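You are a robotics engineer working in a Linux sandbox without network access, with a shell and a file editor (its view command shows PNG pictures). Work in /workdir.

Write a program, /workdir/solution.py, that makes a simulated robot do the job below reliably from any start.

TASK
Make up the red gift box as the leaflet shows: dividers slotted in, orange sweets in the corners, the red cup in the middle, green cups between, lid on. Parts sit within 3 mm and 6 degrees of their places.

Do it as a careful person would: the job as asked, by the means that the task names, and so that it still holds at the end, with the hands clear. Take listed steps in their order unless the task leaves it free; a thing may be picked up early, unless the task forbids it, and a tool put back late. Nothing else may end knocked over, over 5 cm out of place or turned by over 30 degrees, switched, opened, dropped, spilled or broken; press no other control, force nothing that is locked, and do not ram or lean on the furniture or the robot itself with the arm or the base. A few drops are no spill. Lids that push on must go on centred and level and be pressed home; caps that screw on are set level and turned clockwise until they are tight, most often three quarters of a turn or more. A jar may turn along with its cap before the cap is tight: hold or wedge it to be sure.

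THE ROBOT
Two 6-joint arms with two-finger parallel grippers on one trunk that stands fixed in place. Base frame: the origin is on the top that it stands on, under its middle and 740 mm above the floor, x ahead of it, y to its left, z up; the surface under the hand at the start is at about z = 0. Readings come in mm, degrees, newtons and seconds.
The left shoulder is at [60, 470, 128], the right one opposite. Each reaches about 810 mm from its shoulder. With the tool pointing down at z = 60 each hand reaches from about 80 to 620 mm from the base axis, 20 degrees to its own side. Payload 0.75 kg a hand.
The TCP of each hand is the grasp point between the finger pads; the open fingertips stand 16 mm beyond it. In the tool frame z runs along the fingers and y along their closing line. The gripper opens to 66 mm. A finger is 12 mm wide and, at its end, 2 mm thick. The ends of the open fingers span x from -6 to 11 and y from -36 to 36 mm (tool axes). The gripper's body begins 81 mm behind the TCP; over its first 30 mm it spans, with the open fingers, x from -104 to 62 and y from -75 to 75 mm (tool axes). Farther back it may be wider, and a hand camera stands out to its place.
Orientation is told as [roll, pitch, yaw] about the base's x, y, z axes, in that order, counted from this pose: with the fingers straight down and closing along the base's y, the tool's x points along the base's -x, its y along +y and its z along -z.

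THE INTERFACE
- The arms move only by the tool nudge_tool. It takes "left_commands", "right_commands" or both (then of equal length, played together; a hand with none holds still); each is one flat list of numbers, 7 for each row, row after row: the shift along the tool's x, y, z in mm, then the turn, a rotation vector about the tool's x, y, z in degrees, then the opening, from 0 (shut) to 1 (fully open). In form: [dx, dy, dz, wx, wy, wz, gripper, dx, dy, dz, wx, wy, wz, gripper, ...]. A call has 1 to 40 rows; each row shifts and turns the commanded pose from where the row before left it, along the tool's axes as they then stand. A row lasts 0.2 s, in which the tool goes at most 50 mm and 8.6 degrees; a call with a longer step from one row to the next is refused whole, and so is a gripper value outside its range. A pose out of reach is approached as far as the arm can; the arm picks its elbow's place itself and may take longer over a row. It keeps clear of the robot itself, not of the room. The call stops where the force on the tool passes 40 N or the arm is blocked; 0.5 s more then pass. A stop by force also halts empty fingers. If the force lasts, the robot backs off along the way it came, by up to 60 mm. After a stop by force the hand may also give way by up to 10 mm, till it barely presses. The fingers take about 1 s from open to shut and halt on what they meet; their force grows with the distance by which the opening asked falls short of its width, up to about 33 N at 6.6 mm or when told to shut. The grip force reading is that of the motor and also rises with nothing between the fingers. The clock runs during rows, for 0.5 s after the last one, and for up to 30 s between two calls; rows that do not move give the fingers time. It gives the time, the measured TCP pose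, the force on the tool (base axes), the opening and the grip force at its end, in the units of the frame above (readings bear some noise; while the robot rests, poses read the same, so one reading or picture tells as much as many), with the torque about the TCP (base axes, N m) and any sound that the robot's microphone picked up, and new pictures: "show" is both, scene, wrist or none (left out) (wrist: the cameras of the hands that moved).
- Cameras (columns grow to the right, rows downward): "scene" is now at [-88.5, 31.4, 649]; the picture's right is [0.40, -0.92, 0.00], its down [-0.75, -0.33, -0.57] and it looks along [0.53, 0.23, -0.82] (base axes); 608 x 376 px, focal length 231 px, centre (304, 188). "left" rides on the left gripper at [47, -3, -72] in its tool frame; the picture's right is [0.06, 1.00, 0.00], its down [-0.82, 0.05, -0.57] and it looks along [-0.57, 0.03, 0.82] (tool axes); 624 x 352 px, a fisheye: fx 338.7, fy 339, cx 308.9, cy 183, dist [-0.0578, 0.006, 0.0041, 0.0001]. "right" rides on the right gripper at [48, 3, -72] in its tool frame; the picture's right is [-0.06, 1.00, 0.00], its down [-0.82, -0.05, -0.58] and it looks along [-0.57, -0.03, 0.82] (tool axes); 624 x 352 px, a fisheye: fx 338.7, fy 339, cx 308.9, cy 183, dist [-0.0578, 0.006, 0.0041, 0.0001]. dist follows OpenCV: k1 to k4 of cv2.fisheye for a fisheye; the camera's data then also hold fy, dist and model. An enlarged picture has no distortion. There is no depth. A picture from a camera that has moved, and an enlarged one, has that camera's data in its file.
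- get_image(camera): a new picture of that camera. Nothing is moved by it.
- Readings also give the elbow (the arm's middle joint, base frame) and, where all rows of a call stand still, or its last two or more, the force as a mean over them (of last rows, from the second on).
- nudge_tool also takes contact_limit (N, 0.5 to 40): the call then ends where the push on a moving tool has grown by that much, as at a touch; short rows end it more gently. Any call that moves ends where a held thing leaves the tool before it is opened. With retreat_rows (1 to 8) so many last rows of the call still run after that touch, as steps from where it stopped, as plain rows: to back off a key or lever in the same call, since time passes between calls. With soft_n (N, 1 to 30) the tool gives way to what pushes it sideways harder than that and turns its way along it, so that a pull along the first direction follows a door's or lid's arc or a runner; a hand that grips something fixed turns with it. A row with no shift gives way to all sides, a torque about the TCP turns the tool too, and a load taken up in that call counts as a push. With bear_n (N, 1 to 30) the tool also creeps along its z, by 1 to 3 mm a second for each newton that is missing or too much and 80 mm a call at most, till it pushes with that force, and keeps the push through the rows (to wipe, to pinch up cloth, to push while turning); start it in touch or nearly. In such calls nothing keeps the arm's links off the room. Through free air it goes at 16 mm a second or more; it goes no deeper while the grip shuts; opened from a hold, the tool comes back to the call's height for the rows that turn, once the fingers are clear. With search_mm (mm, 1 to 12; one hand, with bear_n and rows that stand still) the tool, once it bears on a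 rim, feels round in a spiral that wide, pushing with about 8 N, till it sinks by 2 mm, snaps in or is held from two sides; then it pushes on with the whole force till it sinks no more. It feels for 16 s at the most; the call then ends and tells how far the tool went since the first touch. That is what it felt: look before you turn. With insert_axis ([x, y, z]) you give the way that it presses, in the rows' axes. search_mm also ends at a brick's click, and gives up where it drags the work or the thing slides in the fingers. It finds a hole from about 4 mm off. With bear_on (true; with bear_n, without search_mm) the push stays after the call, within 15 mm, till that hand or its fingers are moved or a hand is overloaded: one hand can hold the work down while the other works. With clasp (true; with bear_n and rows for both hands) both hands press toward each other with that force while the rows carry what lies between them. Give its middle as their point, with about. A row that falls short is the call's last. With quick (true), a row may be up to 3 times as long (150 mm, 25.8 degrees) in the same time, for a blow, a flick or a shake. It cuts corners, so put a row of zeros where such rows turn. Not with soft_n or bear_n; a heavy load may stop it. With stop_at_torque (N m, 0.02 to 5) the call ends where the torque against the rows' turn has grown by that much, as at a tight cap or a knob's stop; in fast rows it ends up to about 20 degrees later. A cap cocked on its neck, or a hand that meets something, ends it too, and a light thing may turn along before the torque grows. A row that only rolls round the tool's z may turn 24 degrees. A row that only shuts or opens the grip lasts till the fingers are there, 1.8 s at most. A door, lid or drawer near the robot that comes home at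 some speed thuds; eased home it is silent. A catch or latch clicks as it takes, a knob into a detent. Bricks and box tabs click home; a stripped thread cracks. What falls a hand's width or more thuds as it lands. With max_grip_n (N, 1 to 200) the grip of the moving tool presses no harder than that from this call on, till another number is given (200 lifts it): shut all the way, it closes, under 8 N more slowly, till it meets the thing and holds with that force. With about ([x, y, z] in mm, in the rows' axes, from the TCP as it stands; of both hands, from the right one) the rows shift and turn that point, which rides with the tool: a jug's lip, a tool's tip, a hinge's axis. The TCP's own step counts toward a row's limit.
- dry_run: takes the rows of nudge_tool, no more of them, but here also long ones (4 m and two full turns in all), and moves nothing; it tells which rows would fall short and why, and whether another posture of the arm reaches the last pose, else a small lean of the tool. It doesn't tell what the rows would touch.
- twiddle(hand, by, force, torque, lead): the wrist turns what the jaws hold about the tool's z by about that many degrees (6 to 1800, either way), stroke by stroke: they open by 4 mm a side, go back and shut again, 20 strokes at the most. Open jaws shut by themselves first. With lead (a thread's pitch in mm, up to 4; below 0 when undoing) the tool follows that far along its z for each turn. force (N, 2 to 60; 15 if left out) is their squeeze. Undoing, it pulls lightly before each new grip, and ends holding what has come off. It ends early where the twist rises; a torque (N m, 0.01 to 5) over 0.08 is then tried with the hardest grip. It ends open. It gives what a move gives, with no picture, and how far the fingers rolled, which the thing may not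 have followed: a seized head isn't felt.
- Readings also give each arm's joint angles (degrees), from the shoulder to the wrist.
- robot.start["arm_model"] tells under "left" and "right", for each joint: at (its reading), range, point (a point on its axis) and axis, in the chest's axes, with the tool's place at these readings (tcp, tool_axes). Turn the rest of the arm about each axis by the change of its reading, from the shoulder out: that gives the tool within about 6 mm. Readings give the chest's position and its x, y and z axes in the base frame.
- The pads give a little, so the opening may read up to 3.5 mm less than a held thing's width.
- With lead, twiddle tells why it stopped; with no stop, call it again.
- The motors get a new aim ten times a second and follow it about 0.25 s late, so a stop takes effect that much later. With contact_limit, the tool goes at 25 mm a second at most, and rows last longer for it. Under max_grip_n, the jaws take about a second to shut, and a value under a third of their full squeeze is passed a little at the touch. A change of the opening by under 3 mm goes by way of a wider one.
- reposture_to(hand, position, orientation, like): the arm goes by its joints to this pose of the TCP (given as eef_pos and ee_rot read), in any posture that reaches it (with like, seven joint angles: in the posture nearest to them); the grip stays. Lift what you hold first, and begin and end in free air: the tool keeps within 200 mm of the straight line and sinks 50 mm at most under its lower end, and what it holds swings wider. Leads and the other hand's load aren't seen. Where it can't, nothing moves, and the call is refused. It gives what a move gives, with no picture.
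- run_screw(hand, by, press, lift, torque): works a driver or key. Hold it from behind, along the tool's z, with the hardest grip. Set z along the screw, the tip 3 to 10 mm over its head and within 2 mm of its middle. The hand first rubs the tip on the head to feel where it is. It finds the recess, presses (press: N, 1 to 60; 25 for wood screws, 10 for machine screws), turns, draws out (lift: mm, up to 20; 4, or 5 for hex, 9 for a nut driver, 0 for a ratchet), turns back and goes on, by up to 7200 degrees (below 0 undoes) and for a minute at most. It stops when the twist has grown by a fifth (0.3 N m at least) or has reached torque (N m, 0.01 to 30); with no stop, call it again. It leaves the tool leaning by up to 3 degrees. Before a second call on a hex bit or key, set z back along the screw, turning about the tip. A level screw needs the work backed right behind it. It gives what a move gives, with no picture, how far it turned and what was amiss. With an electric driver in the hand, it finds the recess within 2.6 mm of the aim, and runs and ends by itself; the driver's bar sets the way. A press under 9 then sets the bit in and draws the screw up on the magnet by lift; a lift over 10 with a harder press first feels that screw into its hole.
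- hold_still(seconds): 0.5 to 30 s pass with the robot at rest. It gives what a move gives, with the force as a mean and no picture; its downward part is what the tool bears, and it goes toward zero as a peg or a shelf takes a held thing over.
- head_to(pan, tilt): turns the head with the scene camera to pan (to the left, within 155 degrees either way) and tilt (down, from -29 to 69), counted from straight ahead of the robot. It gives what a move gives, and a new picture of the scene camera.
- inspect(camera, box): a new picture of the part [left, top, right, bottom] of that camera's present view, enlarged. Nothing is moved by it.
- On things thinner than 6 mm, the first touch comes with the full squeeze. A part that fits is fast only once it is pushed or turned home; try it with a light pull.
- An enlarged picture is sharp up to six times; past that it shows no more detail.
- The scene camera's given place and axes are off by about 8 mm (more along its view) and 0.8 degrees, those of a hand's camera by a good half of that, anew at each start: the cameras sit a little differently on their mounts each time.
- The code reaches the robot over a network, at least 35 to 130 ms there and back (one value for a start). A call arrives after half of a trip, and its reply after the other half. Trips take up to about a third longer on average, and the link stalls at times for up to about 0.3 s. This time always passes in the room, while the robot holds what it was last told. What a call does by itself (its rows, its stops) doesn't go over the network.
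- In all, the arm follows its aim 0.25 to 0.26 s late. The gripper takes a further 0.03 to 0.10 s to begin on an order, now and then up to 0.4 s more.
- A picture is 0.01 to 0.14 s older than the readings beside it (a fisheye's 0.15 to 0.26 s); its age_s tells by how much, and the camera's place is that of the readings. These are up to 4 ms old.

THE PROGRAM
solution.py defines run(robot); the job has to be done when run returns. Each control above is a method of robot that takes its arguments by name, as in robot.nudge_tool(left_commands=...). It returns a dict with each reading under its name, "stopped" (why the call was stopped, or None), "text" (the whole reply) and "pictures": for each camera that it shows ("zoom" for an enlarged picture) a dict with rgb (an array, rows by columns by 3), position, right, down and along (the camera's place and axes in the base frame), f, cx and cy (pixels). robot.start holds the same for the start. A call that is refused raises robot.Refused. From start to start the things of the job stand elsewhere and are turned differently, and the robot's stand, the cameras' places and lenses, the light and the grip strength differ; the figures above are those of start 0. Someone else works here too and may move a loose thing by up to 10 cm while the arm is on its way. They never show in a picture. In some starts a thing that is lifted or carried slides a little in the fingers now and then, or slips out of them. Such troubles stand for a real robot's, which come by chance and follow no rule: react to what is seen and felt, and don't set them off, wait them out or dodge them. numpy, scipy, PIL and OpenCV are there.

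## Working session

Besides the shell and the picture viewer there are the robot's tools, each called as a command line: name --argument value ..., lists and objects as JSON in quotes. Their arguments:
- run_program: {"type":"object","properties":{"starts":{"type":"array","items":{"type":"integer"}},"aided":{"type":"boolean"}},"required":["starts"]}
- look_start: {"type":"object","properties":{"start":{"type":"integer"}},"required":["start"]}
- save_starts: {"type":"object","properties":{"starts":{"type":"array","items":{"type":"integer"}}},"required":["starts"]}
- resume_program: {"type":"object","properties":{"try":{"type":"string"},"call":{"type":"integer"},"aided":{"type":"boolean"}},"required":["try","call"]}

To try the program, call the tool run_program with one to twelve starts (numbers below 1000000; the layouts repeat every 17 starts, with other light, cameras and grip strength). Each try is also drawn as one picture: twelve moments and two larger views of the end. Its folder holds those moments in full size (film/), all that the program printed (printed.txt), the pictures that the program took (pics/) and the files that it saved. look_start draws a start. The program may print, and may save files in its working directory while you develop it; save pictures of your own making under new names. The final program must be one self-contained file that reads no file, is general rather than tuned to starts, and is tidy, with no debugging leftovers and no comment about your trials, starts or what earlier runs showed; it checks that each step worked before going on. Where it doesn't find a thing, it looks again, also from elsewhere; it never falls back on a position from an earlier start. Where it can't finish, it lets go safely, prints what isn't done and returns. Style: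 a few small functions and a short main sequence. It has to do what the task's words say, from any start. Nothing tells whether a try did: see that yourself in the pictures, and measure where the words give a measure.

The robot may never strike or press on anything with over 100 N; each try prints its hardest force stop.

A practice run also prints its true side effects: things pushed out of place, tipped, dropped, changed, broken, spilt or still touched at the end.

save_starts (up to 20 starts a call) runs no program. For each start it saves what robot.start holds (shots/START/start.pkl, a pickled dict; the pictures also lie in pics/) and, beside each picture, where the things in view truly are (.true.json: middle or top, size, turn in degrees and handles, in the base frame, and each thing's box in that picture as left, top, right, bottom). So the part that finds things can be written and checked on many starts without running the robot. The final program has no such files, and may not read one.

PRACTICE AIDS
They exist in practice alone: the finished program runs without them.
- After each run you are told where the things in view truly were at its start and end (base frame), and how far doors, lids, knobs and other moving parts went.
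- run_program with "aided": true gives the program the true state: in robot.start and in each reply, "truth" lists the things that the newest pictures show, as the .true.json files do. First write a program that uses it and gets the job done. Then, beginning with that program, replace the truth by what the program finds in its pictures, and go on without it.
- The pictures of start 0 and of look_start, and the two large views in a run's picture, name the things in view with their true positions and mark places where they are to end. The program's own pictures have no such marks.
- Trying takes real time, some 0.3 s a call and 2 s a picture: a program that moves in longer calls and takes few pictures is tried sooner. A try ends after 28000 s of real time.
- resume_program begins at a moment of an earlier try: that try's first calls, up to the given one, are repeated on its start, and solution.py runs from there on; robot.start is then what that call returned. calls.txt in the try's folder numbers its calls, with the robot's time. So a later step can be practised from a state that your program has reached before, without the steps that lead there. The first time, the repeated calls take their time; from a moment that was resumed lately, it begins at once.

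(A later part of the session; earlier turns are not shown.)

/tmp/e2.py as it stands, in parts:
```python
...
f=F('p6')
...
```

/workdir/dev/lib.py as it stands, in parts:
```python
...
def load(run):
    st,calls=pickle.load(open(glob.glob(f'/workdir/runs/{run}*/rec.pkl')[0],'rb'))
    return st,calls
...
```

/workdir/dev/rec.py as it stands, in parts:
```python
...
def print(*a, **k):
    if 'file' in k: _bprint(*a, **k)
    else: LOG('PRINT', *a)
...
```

View /workdir/dev/a.png

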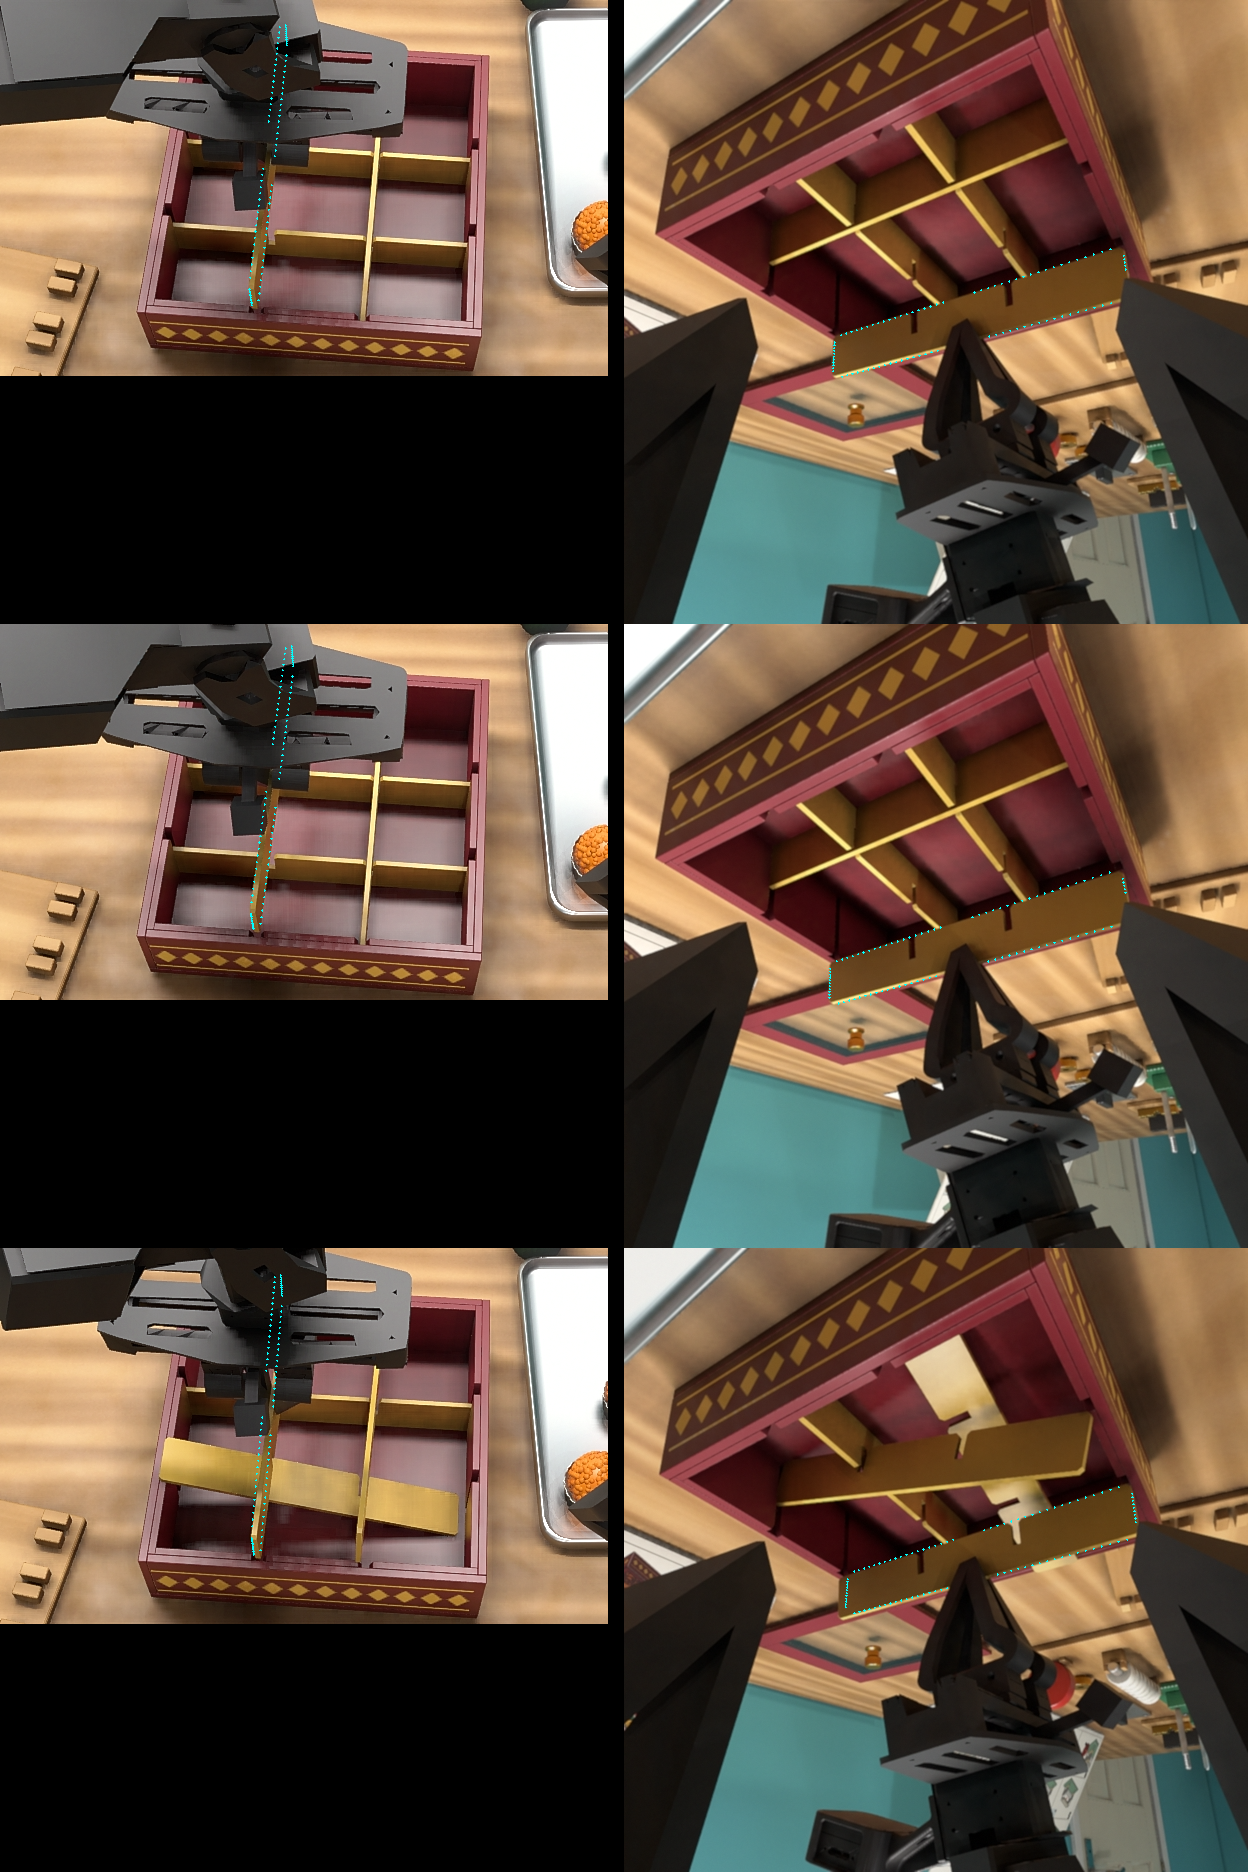

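```bash
cd /workdir && cat > dev/t61.py <<'E'
import sys,glob,re,pickle,numpy as np
np.set_printoptions(precision=1,suppress=True,linewidth=200)
S=[]
for run in sorted(sum((glob.glob('/workdir/runs/%s*'%a) for a in sys.argv[1:]),[])):
    fs=pickle.load(open(run+'/fits.pkl','rb')); kind={f[5][-1][0]:(f[0],f[3]) for f in fs if 'DIVIDER' in f[0]}
    cur=None; n=0
    for l in open(run+'/log.txt'):
        if 'STEP divider' in l: n+=1; tr=0
        m=re.match(r'\[(\d+)\] +ends \[(.*)\] \[(.*)\]',l)
        if not m: continue
        e=np.array([m[2].split(),m[3].split()],float); k=kind[int(m[1])]
        if k[0]=='LIFTED_DIVIDER': cur=None; last=e
        elif k[1]==12:
            if cur is None: tr+=1; cur=[last]; S.append((run[-12:],n,tr,m[1],cur))
            cur.append(e)
first=[s for s in S if s[2]==1]; print(len(first),'insertions',len(S),'tries')
for i,h in enumerate((40,33,16,-2)):
    a=np.array([s[4][i+1][:,2].max()-h for s in first if len(s[4])>i+1]); print(h,np.percentile(a,[5,50,90,95,98,100]))
for n in (1,2,3,4):
    d=np.array([s[4][1][:,1]-s[4][0][:,1] for s in first if s[1]==n]); y=np.array([s[4][1][:,1] for s in first if s[1]==n]); print(n,'drift',d.mean(0),d.std(0),'y',y.mean(0),y.std(0))
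for s in S:
    c=s[4]
    if s[2]<4 and (len(c)<5 or c[1][:,2].max()>44 or c[2][:,2].max()>37 or c[3][:,2].max()>21): print(*s[:4],'x %.1f y'%c[0][0,0],c[0][:,1],c[1][:,1],'z',*[e[:,2].round().astype(int) for e in c[1:]])
E
python3 dev/t61.py 022 023 024 025 026 030
```

```text
191 insertions 209 tries
40 [-0.7  0.3  1.9  2.8  5.2 11.1]
33 [-0.9  0.4  1.4  1.7  5.1 12.9]
16 [-1.   0.2  1.2  1.5  2.1 29.9]
-2 [1.5 2.2 3.5 4.1 5.7 6.7]
1 drift [0.1 0.1] [0.6 0.6] y [-0.1  0. ] [0.7 0.4]
2 drift [0.4 0.2] [0.7 0.5] y [0.3 0.4] [0.5 0.5]
3 drift [-0.  0.] [1.4 0.5] y [-0.3 -0.1] [0.7 0.5]
4 drift [-0.2 -0. ] [0.6 0.4] y [-0.1 -0.2] [0.8 0.4]
/023_start86 4 1 253 x -0.3 y [-0.5  0.1] [-1.6 -0.2] z [45 42] [45 26]
/023_start91 3 1 199 x 0.3 y [-1.5 -0.1] [-1.8 -1.1] z [50 33]
/023_start91 3 2 235 x -0.2 y [-2.7 -0.1] [-0.5 -0.9] z [52 28]
/023_start91 3 3 280 x -4.2 y [2.9 3.1] [0.1 0.4] z [28 45]
024_start131 4 1 265 x 0.5 y [-0.9 -0.2] [-1.3 -0.2] z [46 41] [46 24]
026_start166 3 1 183 x 0.3 y [-1.2 -0.6] [-1.8 -0.8] z [45 39] [45 28]
030_start196 4 1 269 x 0.4 y [-1.  -0.5] [-2.  -1.3] z [46 44] [46 44] [46 -1]
030_start196 4 2 313 x -0.9 y [5.5 0.5] [-0.3  0.3] z [42 40] [41 32]
030_start196 4 3 353 x -0.3 y [4.7 0.5] [0.1 0.1] z [43 42] [43 29]
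030_start200 3 1 202 x -0.6 y [-8.2 -0.2] [-0.5 -0.4] z [51 34]
```

```bash
cd /workdir && wc -l src/*.py && cat src/p1_geometry.py src/p3_arm.py
```

```text
   95 src/p1_geometry.py
  456 src/p2_vision.py
  234 src/p3_arm.py
   95 src/p4_bench.py
  111 src/p5_dividers.py
  338 src/p6_sweets.py
   61 src/p7_lid.py
   41 src/p8_main.py
 1431 total
"""Make up the festival gift box in the leaflet's order: dividers, red cup, green cups, orange sweets, lid.

Things are located by fitting their outlines to the edges in the pictures. The box's rim is the common
reference that ties the scene camera and both hands together. Lengths are in mm and angles in degrees;
a pose is a 4 x 4 matrix.
"""
from collections import namedtuple
from itertools import product

import cv2
import numpy as np
from numpy.linalg import inv, norm
from scipy.optimize import differential_evolution, least_squares
from scipy.spatial.transform import Rotation

BOX_HALF, LINING_HALF, RIM_Z, FLOOR_Z = 96.0, 87.15, 52.0, 6.0
GROOVE, GROOVE_MOUTH, CELL_PITCH = 29.5, 3.9, 59.0
DIVIDER_HALF = np.array([90.0, 1.5, 14.0])
RACK_Z = 22.0
LID_TOP_Z, LID_RIB, WINDOW_HALF = 11.0, 6.0, 70.0
CUP_RADIUS, CUP_FOOT_RADIUS, CUP_RIM_Z = 20.2, 17.0, 26.7
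BALL_RADIUS, BALL_Z, FOIL_RADIUS, FOIL_Z = 19.2, 20.0, 20.05, 15.0
SWEET_MIDDLE = 18.0
FULL_GAP = 66.0
WOOD_COLOUR = np.array([1.0, 0.79, 0.55])


class Trouble(Exception):
    """A step did not work out."""


# ---------------------------------------------------------------- geometry

def pose(place=(0, 0, 0), yaw=0.0, pitch=0.0, roll=0.0):
    result = np.eye(4)
    result[:3, :3] = Rotation.from_euler("ZYX", [yaw, pitch, roll], degrees=True).as_matrix()
    result[:3, 3] = place
    return result


def twist(six):
    """The pose made of a shift and a rotation vector."""
    result = np.eye(4)
    result[:3, :3] = cv2.Rodrigues(np.radians(six[3:]))[0]
    result[:3, 3] = six[:3]
    return result


def untwist(frame):
    return np.r_[frame[:3, 3], Rotation.from_matrix(frame[:3, :3]).as_rotvec(degrees=True)]


def carry(frame, points):
    return np.asarray(points, float) @ frame[:3, :3].T + frame[:3, 3]


def raised(frame, height):
    return pose((0, 0, height)) @ frame


def backed_off(hand, height):
    """The hand drawn back as straight up as it can go without a shift along the fingers' closing line."""
    return pose(height * unit((0, 0, 1) - hand[2, 1] * hand[:3, 1])) @ hand


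def distance(first, second):
    return norm((first - second)[:3, 3])


def yaw_of(frame):
    return np.degrees(np.arctan2(frame[1, 0], frame[0, 0]))


def wrap(angle, period=360.0):
    return (angle + period / 2) % period - period / 2


def unit(vectors):
    return vectors / (norm(vectors, axis=-1, keepdims=True) + 1e-9)


def ramp(values, zero, one):
    return np.clip((values - zero) / (one - zero), 0, 1)


def grid(*axes):
    return np.stack(np.meshgrid(*axes, indexing="ij"), -1).astype(float)


def search(score, bounds):
    """The highest score within plus or minus these bounds, and where it is."""
    best = differential_evolution(lambda trial: -score(trial), np.outer(bounds, (-1, 1)), strategy="rand1bin",
                                  maxiter=70, popsize=12, mutation=(0.3, 0.8), recombination=0.9, polish=False)
    return -best.fun, best.x


# ---------------------------------------------------------------- arms
# A hand's frame lies between the fingertips: z runs back up the fingers, y along their closing line and
# x away from the camera. With the fingers straight down and no yaw it is parallel to the base frame.

TIPS_IN_TOOL = pose((3, 0, 16), pitch=180)
SINKING_LEAD = np.array([0, -0.05, -0.3, 0, 0, 0])
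RISING_LEAD = np.array([0, -1.5, -0.9, 0, 0, 0])
TRAVEL_Z = 110.0


class Arm:
    """One arm, driven in joint space so that its joints' friction and its readings' errors can be offset."""

    def __init__(self, robot, side, readings):
        self.robot, self.side, self.readings = robot, side, readings
        model = robot.start["arm_model"][side]
        chain = np.array([model["point"][1], model["point"][3], model["point"][5], model["tcp"]])
        self.shoulder = chain[0] + robot.start["chest position"]
        self.upper, self.fore, self.palm = norm(np.diff(chain, axis=0), axis=1)
        self.errors, self.sightings = np.zeros(9), []
        self.limits = np.delete(model["range"], 2, axis=0).T
        self.opening, self.lead = FULL_GAP, SINKING_LEAD
        self.held = self.taken_at = None
        self.lens, self.gains = View(robot.start["pictures"][side]), white_balance(robot.start["pictures"][side])
        self.mount = inv(self.hand) @ self.lens.frame
        self.restart()

    def forward(self, joints):
        elbow = pose(self.shoulder, *joints[:2]) @ pose((self.upper, 0, 0), 0, *joints[2:4])
        return elbow @ pose((self.fore, 0, 0), 0, *joints[4:]) @ pose((self.palm, 0, 0), pitch=90)

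    def inverse(self, tool):
        wrist = carry(tool, (0, 0, -self.palm)) - self.shoulder
        bend = np.arccos(min(1, (wrist @ wrist - self.upper ** 2 - self.fore ** 2) / (2 * self.upper * self.fore)))
        lift = np.arcsin(unit(wrist)[2]) + np.arctan2(np.sin(bend), self.upper / self.fore + np.cos(bend))
        arm = np.degrees([np.arctan2(wrist[1], wrist[0]), -lift, bend])
        turn = inv(pose(yaw=arm[0], pitch=arm[1] + arm[2])) @ tool @ pose(pitch=-90)
        return np.r_[arm, Rotation.from_matrix(turn[:3, :3]).as_euler("XYX", degrees=True)]

    def hand_at(self, joints, errors):
        return pose(errors[6:]) @ self.forward(joints + errors[:6]) @ TIPS_IN_TOOL

    def joints_for(self, hand):
        return self.inverse(pose(-self.errors[6:]) @ hand @ inv(TIPS_IN_TOOL)) - self.errors[:6]

    def reaches(self, *hands):
        joints = np.array([self.joints_for(hand) for hand in hands])
        return ((joints > self.limits[0] + 4) & (joints < self.limits[1] - 4)).all() and joints[:, 2].min() > 22

    @property
    def joints(self):
        tool = pose(self.readings[self.side + "_eef_pos"], *self.readings[self.side + "_ee_rot"][::-1])
        return self.inverse(tool @ pose(pitch=180))

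    @property
    def gap(self):
        return self.readings[self.side + "_finger_gap"]

    @property
    def hand(self):
        return self.hand_at(self.joints, self.errors)

    @property
    def load(self):
        """The pose of the thing in the fingers."""
        return self.hand @ self.held

    def restart(self):
        """Give the arm an absolute aim where it stands, from which the relative rows can be counted."""
        self.aim = self.joints + SINKING_LEAD
        tool = self.forward(self.aim) @ pose(pitch=180)
        angles = Rotation.from_matrix(tool[:3, :3]).as_euler("xyz", degrees=True)
        self.readings.update(self.robot.reposture_to(
            hand=self.side, position=tool[:3, 3].tolist(), orientation=angles.tolist(),
            like=list(self.readings[self.side + "_joint angles"])))

    def play(self, path, **options):
        """Command these joint angles, one row each."""
        tools = [self.forward(joints) for joints in [self.aim, *path]]
        rows = [[*untwist(inv(a) @ b), self.opening / FULL_GAP] for a, b in zip(tools, tools[1:])]
        for first in range(0, len(rows), 40):
            commands = {self.side + "_commands": np.ravel(rows[first:first + 40]).tolist()}
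            reply = self.robot.nudge_tool(**commands, **options)
            self.readings.update(reply)
            if "left the tool" in reply["text"]:
                self.held = None
            if reply["stopped"] or "out of reach" in reply["text"]:
                self.restart()
                raise Trouble(reply["stopped"] or "the hand fell short of its aim")
        self.aim = path[-1]

    def line(self, *hands, step=12.0):
        """Move the hand through these poses along straight lines."""
        path = []
        for start, end in zip([self.hand, *hands], hands):
            change = untwist(inv(start) @ end)
            count = int(max(norm(change[:3]) / step, norm(change[3:]) / 3)) + 1
            path += [self.joints_for(start @ twist(change * (row + 1) / count)) for row in range(count)]
        self.play(path + self.lead)

    def slide(self, height, lead, step):
        heights = np.linspace(0, height, int(abs(height) / step) + 2)[1:]
        self.play([lead + self.joints_for(raised(self.hand, rise)) for rise in heights])

    def lift(self, height):
        self.slide(height, np.where(RISING_LEAD, RISING_LEAD, self.aim - self.joints), 8)

    def sink(self, depth):
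        self.slide(-depth, self.aim - self.joints, 4)

    def is_at(self, hand, within):
        miss = carry(pose(yaw=-yaw_of(hand)), (self.hand - hand)[:3, 3])
        return (abs(miss) < within).all() and abs(untwist(inv(hand) @ self.hand)[3:]).max() < 0.5 * within[1]

    def hop(self, joints):
        """A rise of shoulder and elbow, with the wrist turned so that the fingertips go straight up."""
        def change(wrist):
            return np.r_[0, -2.5, -1.2, wrist, 0]

        def drift(wrist):
            return (self.hand_at(joints + change(wrist), self.errors) - self.hand_at(joints, self.errors))[:2, 3]

        return change(least_squares(drift, (0, 2)).x)

    def settle(self, hand, within):
        """Bring the hand there. Friction is only even while it sinks, so each correction begins with a hop."""
        self.line(hand, step=8)
        goal = self.joints_for(hand)
        for _ in range(8):
            if self.is_at(hand, within):
                return
            self.play(goal + self.lead + np.outer((1, 1, 0.5, 0), self.hop(goal)))
            self.lead = (self.lead + 0.5 * (goal - self.joints)).clip(-1.3, 0.7)

    def swing(self, hand):
        """Go there by the joints. The wrist rolls at the end of the way that is farther from the worktop's edges."""
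        goal, path = self.joints_for(hand) + SINKING_LEAD, [self.aim]
        roll_first = abs(self.hand[0, 3] - 270) < abs(hand[0, 3] - 270)
        extra = np.r_[np.zeros(5), (goal - self.aim)[5] - (goal - self.aim)[5].clip(-45, 45)]
        for joints in (self.aim + extra if roll_first else goal - extra, goal):
            tools = [self.forward(between) for between in np.linspace(path[-1], joints, 9)]
            steps = np.array([untwist(inv(a) @ b) for a, b in zip(tools, tools[1:])])
            count = int(8 * max(norm(steps[:, :3], axis=1).max() / 35, norm(steps[:, 3:], axis=1).max() / 8)) + 1
            path += list(np.linspace(path[-1], joints, count + 1)[1:])
        self.lead = SINKING_LEAD
        self.play(path[1:] + [goal])

    def go(self, hand):
        """Rise clear of the work, cross over and come down to this pose."""
        if self.hand[2, 3] < TRAVEL_Z - 12:
            self.lift(TRAVEL_Z - self.hand[2, 3])
        self.swing(raised(hand, max(0, TRAVEL_Z - hand[2, 3])))
        if hand[2, 3] < TRAVEL_Z:
            self.line(hand, hand)

    def park(self):
        """Get out of the scene camera's and the other arm's way."""
        home = pose((300, self.shoulder[1] * 1.05, 230))
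        if distance(self.hand, home) > 50:
            self.go(pose((260, self.shoulder[1] * 0.5, 200), yaw=-np.sign(self.shoulder[1]) * 45))
            self.swing(home)
            self.restart()

    def grip(self, opening, force=200):
        self.opening = opening
        self.play([self.aim] * 3, max_grip_n=force)

    def take(self, thing, widths, force=200):
        """Shut the fingers on the thing at this pose, and tell whether they halt between these widths."""
        self.grip(0, force)
        if widths[0] < self.gap < widths[1]:
            self.held, self.taken_at = inv(self.hand) @ thing, self.hand
        return self.held is not None

    def let_go(self, margin=12):
        """Open by this much, draw back and open fully."""
        self.held = None
        self.grip(min(self.gap + margin, FULL_GAP))
        self.lift(50)
        self.grip(FULL_GAP)

    def put_back(self):
        """Return a held thing to where it was taken from."""
        if self.held is not None:
            self.go(raised(self.taken_at, 30))
            self.settle(self.taken_at, (1, 1, 2))
            self.let_go()

    def view(self, point=None, radius=0.0):
        """A picture from the hand's camera, enlarged round a point if one is given."""
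        if point is None:
            picture = self.robot.get_image(camera=self.side)["pictures"][self.side]
        else:
            whole = self.lens
            whole.frame = self.hand @ self.mount
            middle = whole.pixels(point)
            half = min(radius * whole.focal[0] / norm(point - whole.frame[:3, 3]), whole.size[1] / 2)
            middle = middle.clip(half, whole.size - half)
            box = [int(value) for value in (*(middle - half), *(middle + half))]
            picture = self.robot.inspect(camera=self.side, box=box)["pictures"]["zoom"]
        return View(picture, self.gains, self.hand @ self.mount, (self.hand, self.gap))

    def look_round(self):
        """Pictures of this arm's half of the worktop from several places."""
        side, back, views = np.sign(self.shoulder[1]), self.hand, []
        for x, y, yaw in ((370, 270, 0), (190, 240, 0), (170, 270, -90)):
            self.go(pose((x, side * y, 220), side * yaw, 20))
            views.append(self.view())
        self.go(back)
        return views

    def find_fingers(self):
        """Work out where the camera sits from how it sees the open fingers."""
        view = self.view()
        view.fingers = None
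        found = max((fit([view], FINGERS, self.hand @ pose((0.4 * depth, 0, -depth)), (8, 8, 8, 0.3, 0.3, 0.3), 40)
                     for depth in (-8, 0, 8)), key=lambda result: result.share)
        if found.share > 0.75:
            self.mount = inv(found.frame) @ view.frame
        return found.share > 0.75

    def learn(self, hand):
        """Refit the joints' and the shoulder's errors to all sightings so far, this true hand pose among them."""
        self.sightings.append((self.joints, inv(hand)))
        weights = np.r_[np.full(len(self.sightings) - 1, len(self.sightings) ** -0.5), 3]

        def misses(errors):
            off = [weight * untwist(seen @ self.hand_at(joints, errors)) / (2, 2, 2, 0.5, 0.5, 0.5)
                   for weight, (joints, seen) in zip(weights, self.sightings)]
            return np.concatenate([*off, errors / (1.5, 1.5, 2, 3, 3, 3, 6, 6, 3)])

        self.errors = least_squares(misses, self.errors).x
```

```bash
cd /workdir && cat src/p2_vision.py
```

```text
# ---------------------------------------------------------------- pictures

def sample(image, pixels):
    pixels = pixels.astype(np.float32)
    return cv2.remap(image, pixels[..., 0], pixels[..., 1], cv2.INTER_LINEAR, borderMode=cv2.BORDER_REPLICATE)


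def white_balance(picture):
    """The colour gains that give the wooden worktop its usual shade in this camera."""
    rgb = picture["rgb"].astype(np.float32)
    wood = rgb[(abs(cv2.cvtColor(rgb / 255, cv2.COLOR_RGB2HSV) - (31, 0.45, 0.7)) < (14, 0.2, 0.25)).all(-1)]
    return WOOD_COLOUR / np.median(wood / wood[:, :1], 0) if len(wood) > 5000 else np.ones(3)


class View:
    """A picture with its lens, its camera's pose and, for a hand camera, the fingers in front of it."""

    def __init__(self, picture, gains=1.0, frame=None, fingers=None):
        self.rgb = (picture["rgb"] * gains).astype(np.float32)
        self.focal = np.array([picture["f"], picture.get("fy", picture["f"])])
        self.centre = np.array([picture["cx"], picture["cy"]]) - 0.5
        self.size = np.array(self.rgb.shape[1::-1])
        self.fisheye = [*picture["dist"][::-1], 1] if picture.get("model") == "fisheye" else None
        self.fingers = fingers
        self.frame = frame
        if frame is None:
            self.frame = pose(picture["position"])
            axes = np.column_stack([picture[name] for name in ("right", "down", "along")])
            self.frame[:3, :3] = Rotation.from_matrix(axes).as_matrix()
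        hue, self.sat, self.val = cv2.split(
            cv2.cvtColor(cv2.GaussianBlur(self.rgb / 255, (0, 0), 0.7), cv2.COLOR_RGB2HSV))
        self.hue = wrap(hue - 90) + 90

    def pixels(self, points):
        local = (np.asarray(points, float) - self.frame[:3, 3]) @ self.frame[:3, :3]
        if self.fisheye is None:
            return local[..., :2] / np.maximum(local[..., 2:], 1) * self.focal + self.centre
        angle = np.arctan2(norm(local[..., :2], axis=-1, keepdims=True), local[..., 2:])
        return unit(local[..., :2]) * angle * np.polyval(self.fisheye, angle ** 2) * self.focal + self.centre

    def read(self, tone, points):
        return sample(tone(self).astype(np.float32), self.pixels(points)[None])[0]

    def part(self, tone, middle, radius):
        """How much of a level disc has this tone."""
        disc = np.vstack([circle(middle, ring, count=4 * ring)[:, 0] for ring in range(1, radius + 1, 2)])
        return self.read(tone, disc).mean()

    def shows(self, points):
        """Which points lie inside the picture and not behind the camera's own fingers."""
        pixels = self.pixels(points)
        seen = ((pixels > 4) & (pixels < self.size - 5)).all(-1)
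        if self.fingers is not None:
            hand, gap = self.fingers
            eye = self.frame[:3, 3]
            sight = eye + unit(points - eye)[..., None, :] * np.arange(30, 120, 3.0)[:, None]
            x, y, z = np.moveaxis(carry(inv(hand), sight), -1, 0)
            beside = abs(y) - gap / 2
            seen &= ~((z > -1) & (abs(x) < 6 + 0.38 * z) & (beside > 0.1 * z - 1) & (beside < 4 + 0.5 * z)).any(-1)
        return seen


def red_top(view):
    return ramp(abs(view.hue + 8), 28, 16) * ramp(view.sat, 0.08, 0.18) * view.val * 2


def gold(view):
    return (ramp(view.hue + 30 * view.sat, 50, 56) * ramp(view.hue, 29, 34) * ramp(view.hue, 80, 68)
            * ramp(view.sat, 0.1, 0.2))


def gold_top(view):
    return gold(view) * ramp(view.hue, 30, 46) * view.val * 2


def shaded_gold(view):
    return gold_top(view) + ramp(view.hue, 10, 28) * ramp(view.hue, 80, 68) * ramp(view.sat, 0.1, 0.2) * view.val * 2


def red_or_gold_top(view):
    return red_top(view) + 2 * gold_top(view)


def wood(view):
    return ramp(abs(view.hue - 31), 12, 9) * ramp(abs(view.sat - 0.42), 0.19, 0.15)


def black(view):
    return ramp(view.val, 0.5, 0.2) * ramp(view.sat * view.val, 0.2, 0.1)


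def orange(view):
    return ramp(abs(view.hue - 27), 14, 11) * ramp(view.sat, 0.55, 0.65) * ramp(view.val, 0.3, 0.5)


def green(view):
    return ramp(abs(view.hue - 120), 56, 48) * ramp(view.sat, 0.12, 0.22) * ramp(view.val, 0.6, 0.45)


def deep_red(view):
    return ramp(abs(view.hue), 16, 10) * ramp(view.sat, 0.35, 0.55) * ramp(view.val, 0.6, 0.45)


def pastry(view):
    return ramp(abs(view.hue - 36), 7, 5) * ramp(view.sat, 0.45, 0.55) * ramp(view.val, 0.4, 0.5)


def brown(view):
    return ramp(abs(view.hue - 21), 8, 6) * ramp(view.sat, 0.4, 0.5)


def fried(view):
    return ramp(abs(view.hue - 28), 19, 15) * ramp(view.sat, 0.35, 0.45) * ramp(view.val, 0.12, 0.2)


def green_paper(view):
    return np.maximum(green(view), ramp(abs(view.hue - 140), 40, 30) * ramp(view.sat, 0.25, 0.35))


def red_paper(view):
    return ramp(abs(view.hue - 2), 10, 7) * ramp(view.sat, 0.45, 0.55) * ramp(view.val, 0.2, 0.5)


def white_paper(view):
    return ramp(view.sat - 0.15 * (abs(view.hue - 40) < 30), 0.16, 0.08) * ramp(view.val, 0.2, 0.5)


def rich(view):
    return np.maximum(ramp(view.sat, 0.5, 0.6), green(view))


def orange_rim(view):
    return ramp(abs(view.hue - 22), 20, 12) * ramp(view.sat, 0.25, 0.8) * ramp(view.val, 0.05, 0.25)


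def not_silver(view):
    return 4 - 4 * view.val * (1 - view.sat)


def green_rim(view):
    return 0.7 * green(view) + ramp(view.val, 0.8, 0.2)


def red_rim(view):
    return 0.7 * deep_red(view) + ramp(view.val, 0.8, 0.2)


# ---------------------------------------------------------------- outlines
# An outline is an array of samples in a thing's own frame: a point, the edge's direction and the way out.

def edge(start, end, outward, step=4.0):
    start, along = np.array(start, float), np.subtract(end, start)
    count = max(1, int(norm(along) / step))
    points = start + along * ((np.arange(count) + 0.5) / count)[:, None]
    return np.stack(np.broadcast_arrays(points, unit(along), np.array(outward, float)), 1)


def four_sides(edges):
    return np.vstack([np.vstack(edges) @ pose(yaw=turn)[:3, :3].T for turn in (0, 90, 180, 270)])


def circle(middle, radius, axis=(0, 0, 1.0), count=60):
    first = unit(np.cross(axis, (1, 0.3, 0)))
    angles = np.linspace(0, 2 * np.pi, count, endpoint=False)[:, None]
    spokes = np.cos(angles) * first + np.sin(angles) * np.cross(axis, first)
    return np.stack([middle + radius * spokes, np.cross(axis, spokes), spokes], 1)


def box_outline(eye):
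    edges = [edge((BOX_HALF, -92, RIM_Z), (BOX_HALF, 92, RIM_Z), (1, 0, 0))]
    edges += [edge((LINING_HALF, a, RIM_Z), (LINING_HALF, b, RIM_Z), (-1, 0, 0))
              for a, b in ((-83, -36), (-23, 23), (36, 83))]
    edges += [edge((88, groove + side * GROOVE_MOUTH, RIM_Z), (91, groove + side * GROOVE_MOUTH, RIM_Z),
                   (0, -side, 0), 1.0) for groove in (-GROOVE, GROOVE) for side in (-1, 1)]
    return four_sides(edges)


def divided_box_outline(eye):
    top = FLOOR_Z + 2 * DIVIDER_HALF[2]
    crests = [edge((x, -85, top), (x, 85, top), (np.sign(x - GROOVE), 0, 0), 8)
              for x in (GROOVE - DIVIDER_HALF[1], GROOVE + DIVIDER_HALF[1])]
    return np.vstack([box_outline(eye), four_sides(crests)])


def lid_outline(eye):
    return four_sides([edge((BOX_HALF, -92, LID_TOP_Z), (BOX_HALF, 92, LID_TOP_Z), (1, 0, 0)),
                       edge((WINDOW_HALF, -66, LID_TOP_Z), (WINDOW_HALF, 66, LID_TOP_Z), (-1, 0, 0))])


def crest_outline(eye):
    """A divider's narrow top face."""
    _, y, z = DIVIDER_HALF
    half = np.vstack([edge((-88, y, z), (88, y, z), (0, 1, 0)), edge((89, -1, z), (89, 1, z), (1, 0, 0), 0.4)])
    return np.vstack([half, half * (-1, -1, 1)])


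def divider_outline(eye):
    """A divider's silhouette, less the stretch that the fingers cover."""
    x, y, z = DIVIDER_HALF
    half = np.vstack([edge((14, 0, z), (87, 0, z), (0, 0, 1)), edge((8, 0, -z), (87, 0, -z), (0, 0, -1)),
                      edge((x, 0, -11), (x, 0, 11), (1, 0, 0), 2)])
    outline = np.vstack([half, half * (-1, 1, 1)])
    outline[:, 0, 1] = -y * np.sign(eye[1] * ((eye - outline[:, 0]) * outline[:, 2]).sum(1))
    return outline


def cup_outline(eye):
    """The arcs of the rim and of the foot that stand against the background."""
    rim, foot = circle((0, 0, CUP_RIM_Z), CUP_RADIUS), circle((0, 0, 0), CUP_FOOT_RADIUS)
    wall = rim[:, 2] - (0, 0, (CUP_RADIUS - CUP_FOOT_RADIUS) / CUP_RIM_Z)
    facing = ((eye - rim[:, 0]) * wall).sum(1) > 0
    return np.vstack([rim[~facing], foot[facing]])


def ball_outline(eye):
    sight = eye - (0, 0, BALL_Z)
    share = (BALL_RADIUS / norm(sight)) ** 2
    return circle((0, 0, BALL_Z) + share * sight, BALL_RADIUS * np.sqrt(1 - share), unit(sight))


def foil_outline(eye):
    return circle((0, 0, FOIL_Z), FOIL_RADIUS)


def finger_outline(eye):
    finger = np.vstack([edge((4, 33.15, 0), (-4, 33.15, 0), (0, -1, 0), 1.3),
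                        edge((6.3, 33.52, 3.6), (14.9, 35.92, 27), (0, -1, 0), 1.8),
                        edge((-5.7, 36.77, 3.6), (-10.5, 46.32, 27), (-1, 1, 0), 1.8)])
    return np.vstack([finger, finger * (1, -1, 1)])


# A footprint tells, for points of a thing's top view, where its colour has to be and where it must not.

def box_footprint(x, y):
    out = np.maximum(abs(x), abs(y))
    return abs(out - 90) < 4, abs(out - 102) < 4


def lid_footprint(x, y):
    out = np.maximum(abs(x), abs(y))
    return abs(out - 83) < 11, (abs(out - 102) < 4) | (abs(out - 60) < 8)


def divider_footprint(x, y):
    out = np.maximum((abs(x) - 88) / 4, abs(y))
    return out < 1.6, abs(out - 5) < 2


def sweet_footprint(x, y):
    return np.hypot(x, y) < 23, abs(np.hypot(x, y) - 38) < 4


def turned_body(*rings):
    """Points that span a convex body, from the heights and radii of its rings."""
    return np.vstack([circle((0, 0, z), radius, count=36)[:, 0] for z, radius in rings])


CUP = turned_body((0, CUP_FOOT_RADIUS), (CUP_RIM_Z, CUP_RADIUS))
FILLING = turned_body((CUP_RIM_Z, 16), (30, 15), (32, 12))
CASE = turned_body((0, CUP_FOOT_RADIUS), (FOIL_Z, FOIL_RADIUS))
BALL = turned_body(*((z, np.sqrt(BALL_RADIUS ** 2 - (z - BALL_Z) ** 2)) for z in (FOIL_Z, 22, 29, 35, 38)))

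Shape = namedtuple("Shape", "name tone outline colour footprint height yaws parts", defaults=[None] * 5)
FINGERS = Shape("fingers", black, finger_outline)
BOX = Shape("box", red_top, box_outline, red_top, box_footprint, RIM_Z, range(-45, 45, 3))
DIVIDED_BOX = Shape("box", red_or_gold_top, divided_box_outline)
LID = Shape("lid", red_top, lid_outline, red_top, lid_footprint, LID_TOP_Z, range(-45, 45, 3))
DIVIDER = Shape("divider", gold_top, crest_outline, gold_top, divider_footprint, 14, range(30, 150))
LIFTED_DIVIDER = Shape("divider", gold, divider_outline)
SLOTTED_DIVIDER = Shape("divider", shaded_gold, crest_outline)
ANY_SWEET = Shape("sweet", None, None, rich, sweet_footprint, 17, [0])
RED_CUP = Shape("red cup", red_rim, cup_outline, parts=[(CUP, red_paper), (FILLING, brown)])
GREEN_CUP = Shape("green cup", green_rim, cup_outline, parts=[(CUP, green_paper), (FILLING, pastry)])
LADDU = Shape("orange sweet", orange_rim, ball_outline, parts=[(CASE, white_paper), (BALL, orange)])
LADDU_CASE = Shape("orange sweet", not_silver, foil_outline)


# ---------------------------------------------------------------- fitting outlines to pictures

def drawn(view, frame, outline):
    """The outline's pixels and their outward normals."""
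    pixels, ahead, outside = (view.pixels(carry(frame, outline[:, 0] + 0.5 * step))
                              for step in (0, outline[:, 1], outline[:, 2]))
    normals = unit(ahead - pixels)[:, ::-1] * (-1, 1)
    return pixels, normals * np.sign((normals * (outside - pixels)).sum(1))[:, None]


def slid(tone, pixels, normals, reach):
    """The drawn outline, shifted, turned and scaled in the picture to where the tone steps most across it."""
    stride = 3.0 if reach > 30 else 1.5
    soft = cv2.GaussianBlur(tone, (0, 0), 0.6 * stride)
    steps = np.arange(-reach, reach + 1, stride)
    shifts = grid(steps, steps).reshape(-1, 1, 2)
    middle, best, top = pixels.mean(0), pixels, 0.0
    for turn, scale in grid(np.arange(-2, 3), np.arange(-1, 2)).reshape(-1, 2) * min(reach, 50) / 50:
        moved = (pixels - middle) @ pose(yaw=2.5 * turn)[:2, :2] * (1 + 0.06 * scale) + middle + shifts
        contrast = sample(soft, moved - stride * normals) - sample(soft, moved + stride * normals)
        scores = contrast.clip(-0.5, 0.5).mean(1) * (1 - 0.1 * ((moved - pixels) ** 2).sum(2).mean(1) / reach ** 2)
        if scores.max() > top:
            best, top = moved[scores.argmax()], scores.max()
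    return best


def edges_near(view, tone, pixels, normals, reach):
    """Where the tone falls off along each normal, to a fraction of a pixel, and whether it clearly does."""
    offsets = np.arange(-reach - 4, reach + 4.1, 0.5)
    lines = pixels[:, None] + normals[:, None] * offsets[:, None]
    fall = cv2.filter2D(sample(tone, lines), -1, np.r_[np.ones(4), 0, -np.ones(4)][None] / 4)
    at = (fall * np.exp(-0.5 * (offsets / reach) ** 2))[:, 8:-8].argmax(1) + 8
    rows = np.arange(len(pixels))
    colours = sample(view.rgb, lines)[rows[:, None], at[:, None] + np.arange(-5, 6)]
    colours -= colours[:, -2:].mean(1, keepdims=True)
    inner = colours[:, :2].mean(1, keepdims=True)
    inside = ((colours * inner).sum(2) / ((inner ** 2).sum(2) + 1)).clip(0, 1)
    distance = offsets[at] + (inside[:, 1:-1].sum(1) - 4.5) / 2
    return pixels + normals * distance[:, None], fall[rows, at] > 0.2


Fit = namedtuple("Fit", "frame share")


def fit(views, shape, guess, spread, reach=0):
    """The pose at which the shape's outline meets the views' edges, and the share of it that does.

    spread tells how far the guess may be off along and about its own axes, reach how many pixels to search.
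    """
    tones = [shape.tone(view).astype(np.float32) for view in views]
    spread, change, share = np.array(spread, float), np.zeros(6), 0.0
    for band in (7, 5, 3, 2):
        frame, matches, count = guess @ twist(change * spread), [], 0
        for view, tone in zip(views, tones):
            outline = shape.outline(carry(inv(frame), view.frame[:3, 3]))
            outline = outline[view.shows(carry(frame, outline[:, 0]))]
            if len(outline) > 8:
                pixels, normals = drawn(view, frame, outline)
                if reach and band == 7:
                    pixels = slid(tone, pixels, normals, reach)
                found, clear = edges_near(view, tone, pixels, normals, band)
                matches.append((view, outline[clear, 0], found[clear], normals[clear]))
                count += len(outline)
        if not matches:
            return Fit(guess, 0.0)

        def misses(trial):
            moved = guess @ twist(trial * spread)
            return np.concatenate([((view.pixels(carry(moved, points)) - found) * normals).sum(1)
                                   for view, points, found, normals in matches])

        for width in np.array([reach + 8 if band == 7 else 1, 2, 1, 1, 1]) * band / 3:
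            miss = misses(change)
            slopes = np.column_stack([(misses(change + 1e-3 * step) - miss) / 1e-3 for step in np.eye(6)])
            weighted = slopes.T * 0.4 / (1 + (miss / width) ** 2)
            change = change - np.linalg.solve(weighted @ slopes + np.eye(6), weighted @ miss + change)
        share = (abs(misses(change)) < 1.3).sum() / count
    return Fit(guess @ twist(change * spread), share)


def body_of(kind, sweet):
    return carry(sweet, np.vstack([points for points, _ in kind.parts]))


def middle_of(sweet):
    return carry(sweet, (0, 0, SWEET_MIDDLE))


def likeness(view, kind, near):
    """A function that tells how well a sweet at a pose near this one matches the view's colours and edges."""
    scale = min(1, norm(middle_of(near) - view.frame[:3, 3]) / view.focal[0])
    to_patch = np.c_[scale * np.eye(2), 60 - scale * view.pixels(middle_of(near))]
    paper, filling, rgb = (cv2.warpAffine(cv2.GaussianBlur(np.float32(image), (0, 0), 0.4 / scale), to_patch, (120, 120))
                           for image in (*(tone(view) for _, tone in kind.parts), view.rgb))
    edges = ramp(cv2.morphologyEx(np.log(cv2.medianBlur(rgb, 5) + 30), cv2.MORPH_GRADIENT, None).max(2), 0, 0.3)
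    as_paper = paper * (0.4 + 0.6 * ramp(paper.mean(), 0.35, 0.15)) - filling - 0.35
    as_filling = 1.6 * filling - paper - 0.35

    def score(frame):
        parts = np.zeros(paper.shape, np.uint8)
        for part in (0, 1) if carry(inv(frame), view.frame[:3, 3])[2] > CUP_RIM_Z else (1, 0):
            corners = scale * view.pixels(carry(frame, kind.parts[part][0])) + to_patch[:, 2]
            cv2.fillConvexPoly(parts, cv2.convexHull(np.int32(16 * corners)), part + 1, shift=4)
        outline = cv2.morphologyEx(parts.clip(0, 1), cv2.MORPH_GRADIENT, None) > 0
        colours = as_paper[parts == 1].sum() + as_filling[parts == 2].sum()
        return colours / 2000 + 0.4 * edges[outline].sum() / (outline.sum() + 1)

    return score


def fit_tipped(views, kind, guess, shift, turn):
    """The likeliest pose of a sweet within this shift and turn of the guess. Later views count more."""
    middle = pose((0, 0, SWEET_MIDDLE))
    scores = [likeness(view, kind, guess) for view in views]

    def moved(change):
        return pose(change[:3]) @ guess @ middle @ twist(np.r_[0, 0, 0, change[3:], 0]) @ inv(middle)

    share, change = search(lambda trial: np.average([score(moved(trial)) for score in scores],
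                                                    weights=2 ** np.arange(len(views))), (*shift, turn, turn))
    return Fit(moved(change), share)


def top_view(views, tone, height, step):
    """A level grid of points over the worktop, and the tone that the views show at each."""
    points = grid(np.arange(-60, 660, step), np.arange(-520, 520, step), [height])[:, :, 0]
    top = np.zeros(points.shape[:2], np.float32)
    for view in views:
        top = np.where(view.shows(points), sample(tone(view).astype(np.float32), view.pixels(points)), top)
    return points, top


def tall_things(views):
    """The places where something coloured stands up as high as a hand's body."""
    layers = [top_view(views, rich, height, 8) for height in range(15, 110, 10)]
    return layers[0][0][cv2.blur(np.mean([top for _, top in layers], 0), (3, 3)) > 0.85]


def likely_places(views, shape, level, count):
    """The poses at this level where a top view of the worktop matches the shape's footprint best."""
    points, top = top_view(views, shape.colour, level + shape.height, 2)
    patch = grid(np.arange(-150, 151, 2), np.arange(-150, 151, 2), [0])[:, :, 0]
    scores, yaws = np.zeros_like(top), np.zeros_like(top)
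    for yaw in shape.yaws:
        on, off = shape.footprint(*np.moveaxis(carry(pose(yaw=-yaw), patch)[..., :2], -1, 0))
        match = cv2.filter2D(top, -1, on / on.sum() - off / off.sum())
        yaws[match > scores] = yaw
        scores = np.maximum(scores, match)
    for _ in range(count):
        at = np.unravel_index(scores.argmax(), scores.shape)
        if scores[at] > 0.08:
            frame = pose((*points[at][:2], level), yaws[at])
            scores[(abs(carry(inv(frame), points)[..., :2]) < (150 if shape is DIVIDER else 28, 28)).all(-1)] = 0
            yield frame


def central_view(views, point):
    return min(views, key=lambda view: abs(view.pixels(point) / view.size - 0.5).max())


def kind_of_sweet(view, frame):
    """Which sweet stands there, going by its mix of colours."""
    def part(tone):
        return view.part(tone, carry(frame, (0, 0, 17)), 23)

    if part(green) > 0.015 and part(pastry) > 0.2:
        return GREEN_CUP
    if part(deep_red) > 0.08 and part(brown) > 0.3:
        return RED_CUP
    return LADDU if part(orange) > 0.5 else None


def notches_up(view, divider):
    """Whether the divider's top face is broken where the notches are."""
    along = np.arange(-50, 51.0)
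    crest = view.read(gold_top, carry(divider, grid(along, [0], DIVIDER_HALF[2:]).reshape(-1, 3)))
    return max(crest[abs(along - notch) < 6].min() for notch in (-GROOVE, GROOVE)) < 0.55 * np.median(crest)
```

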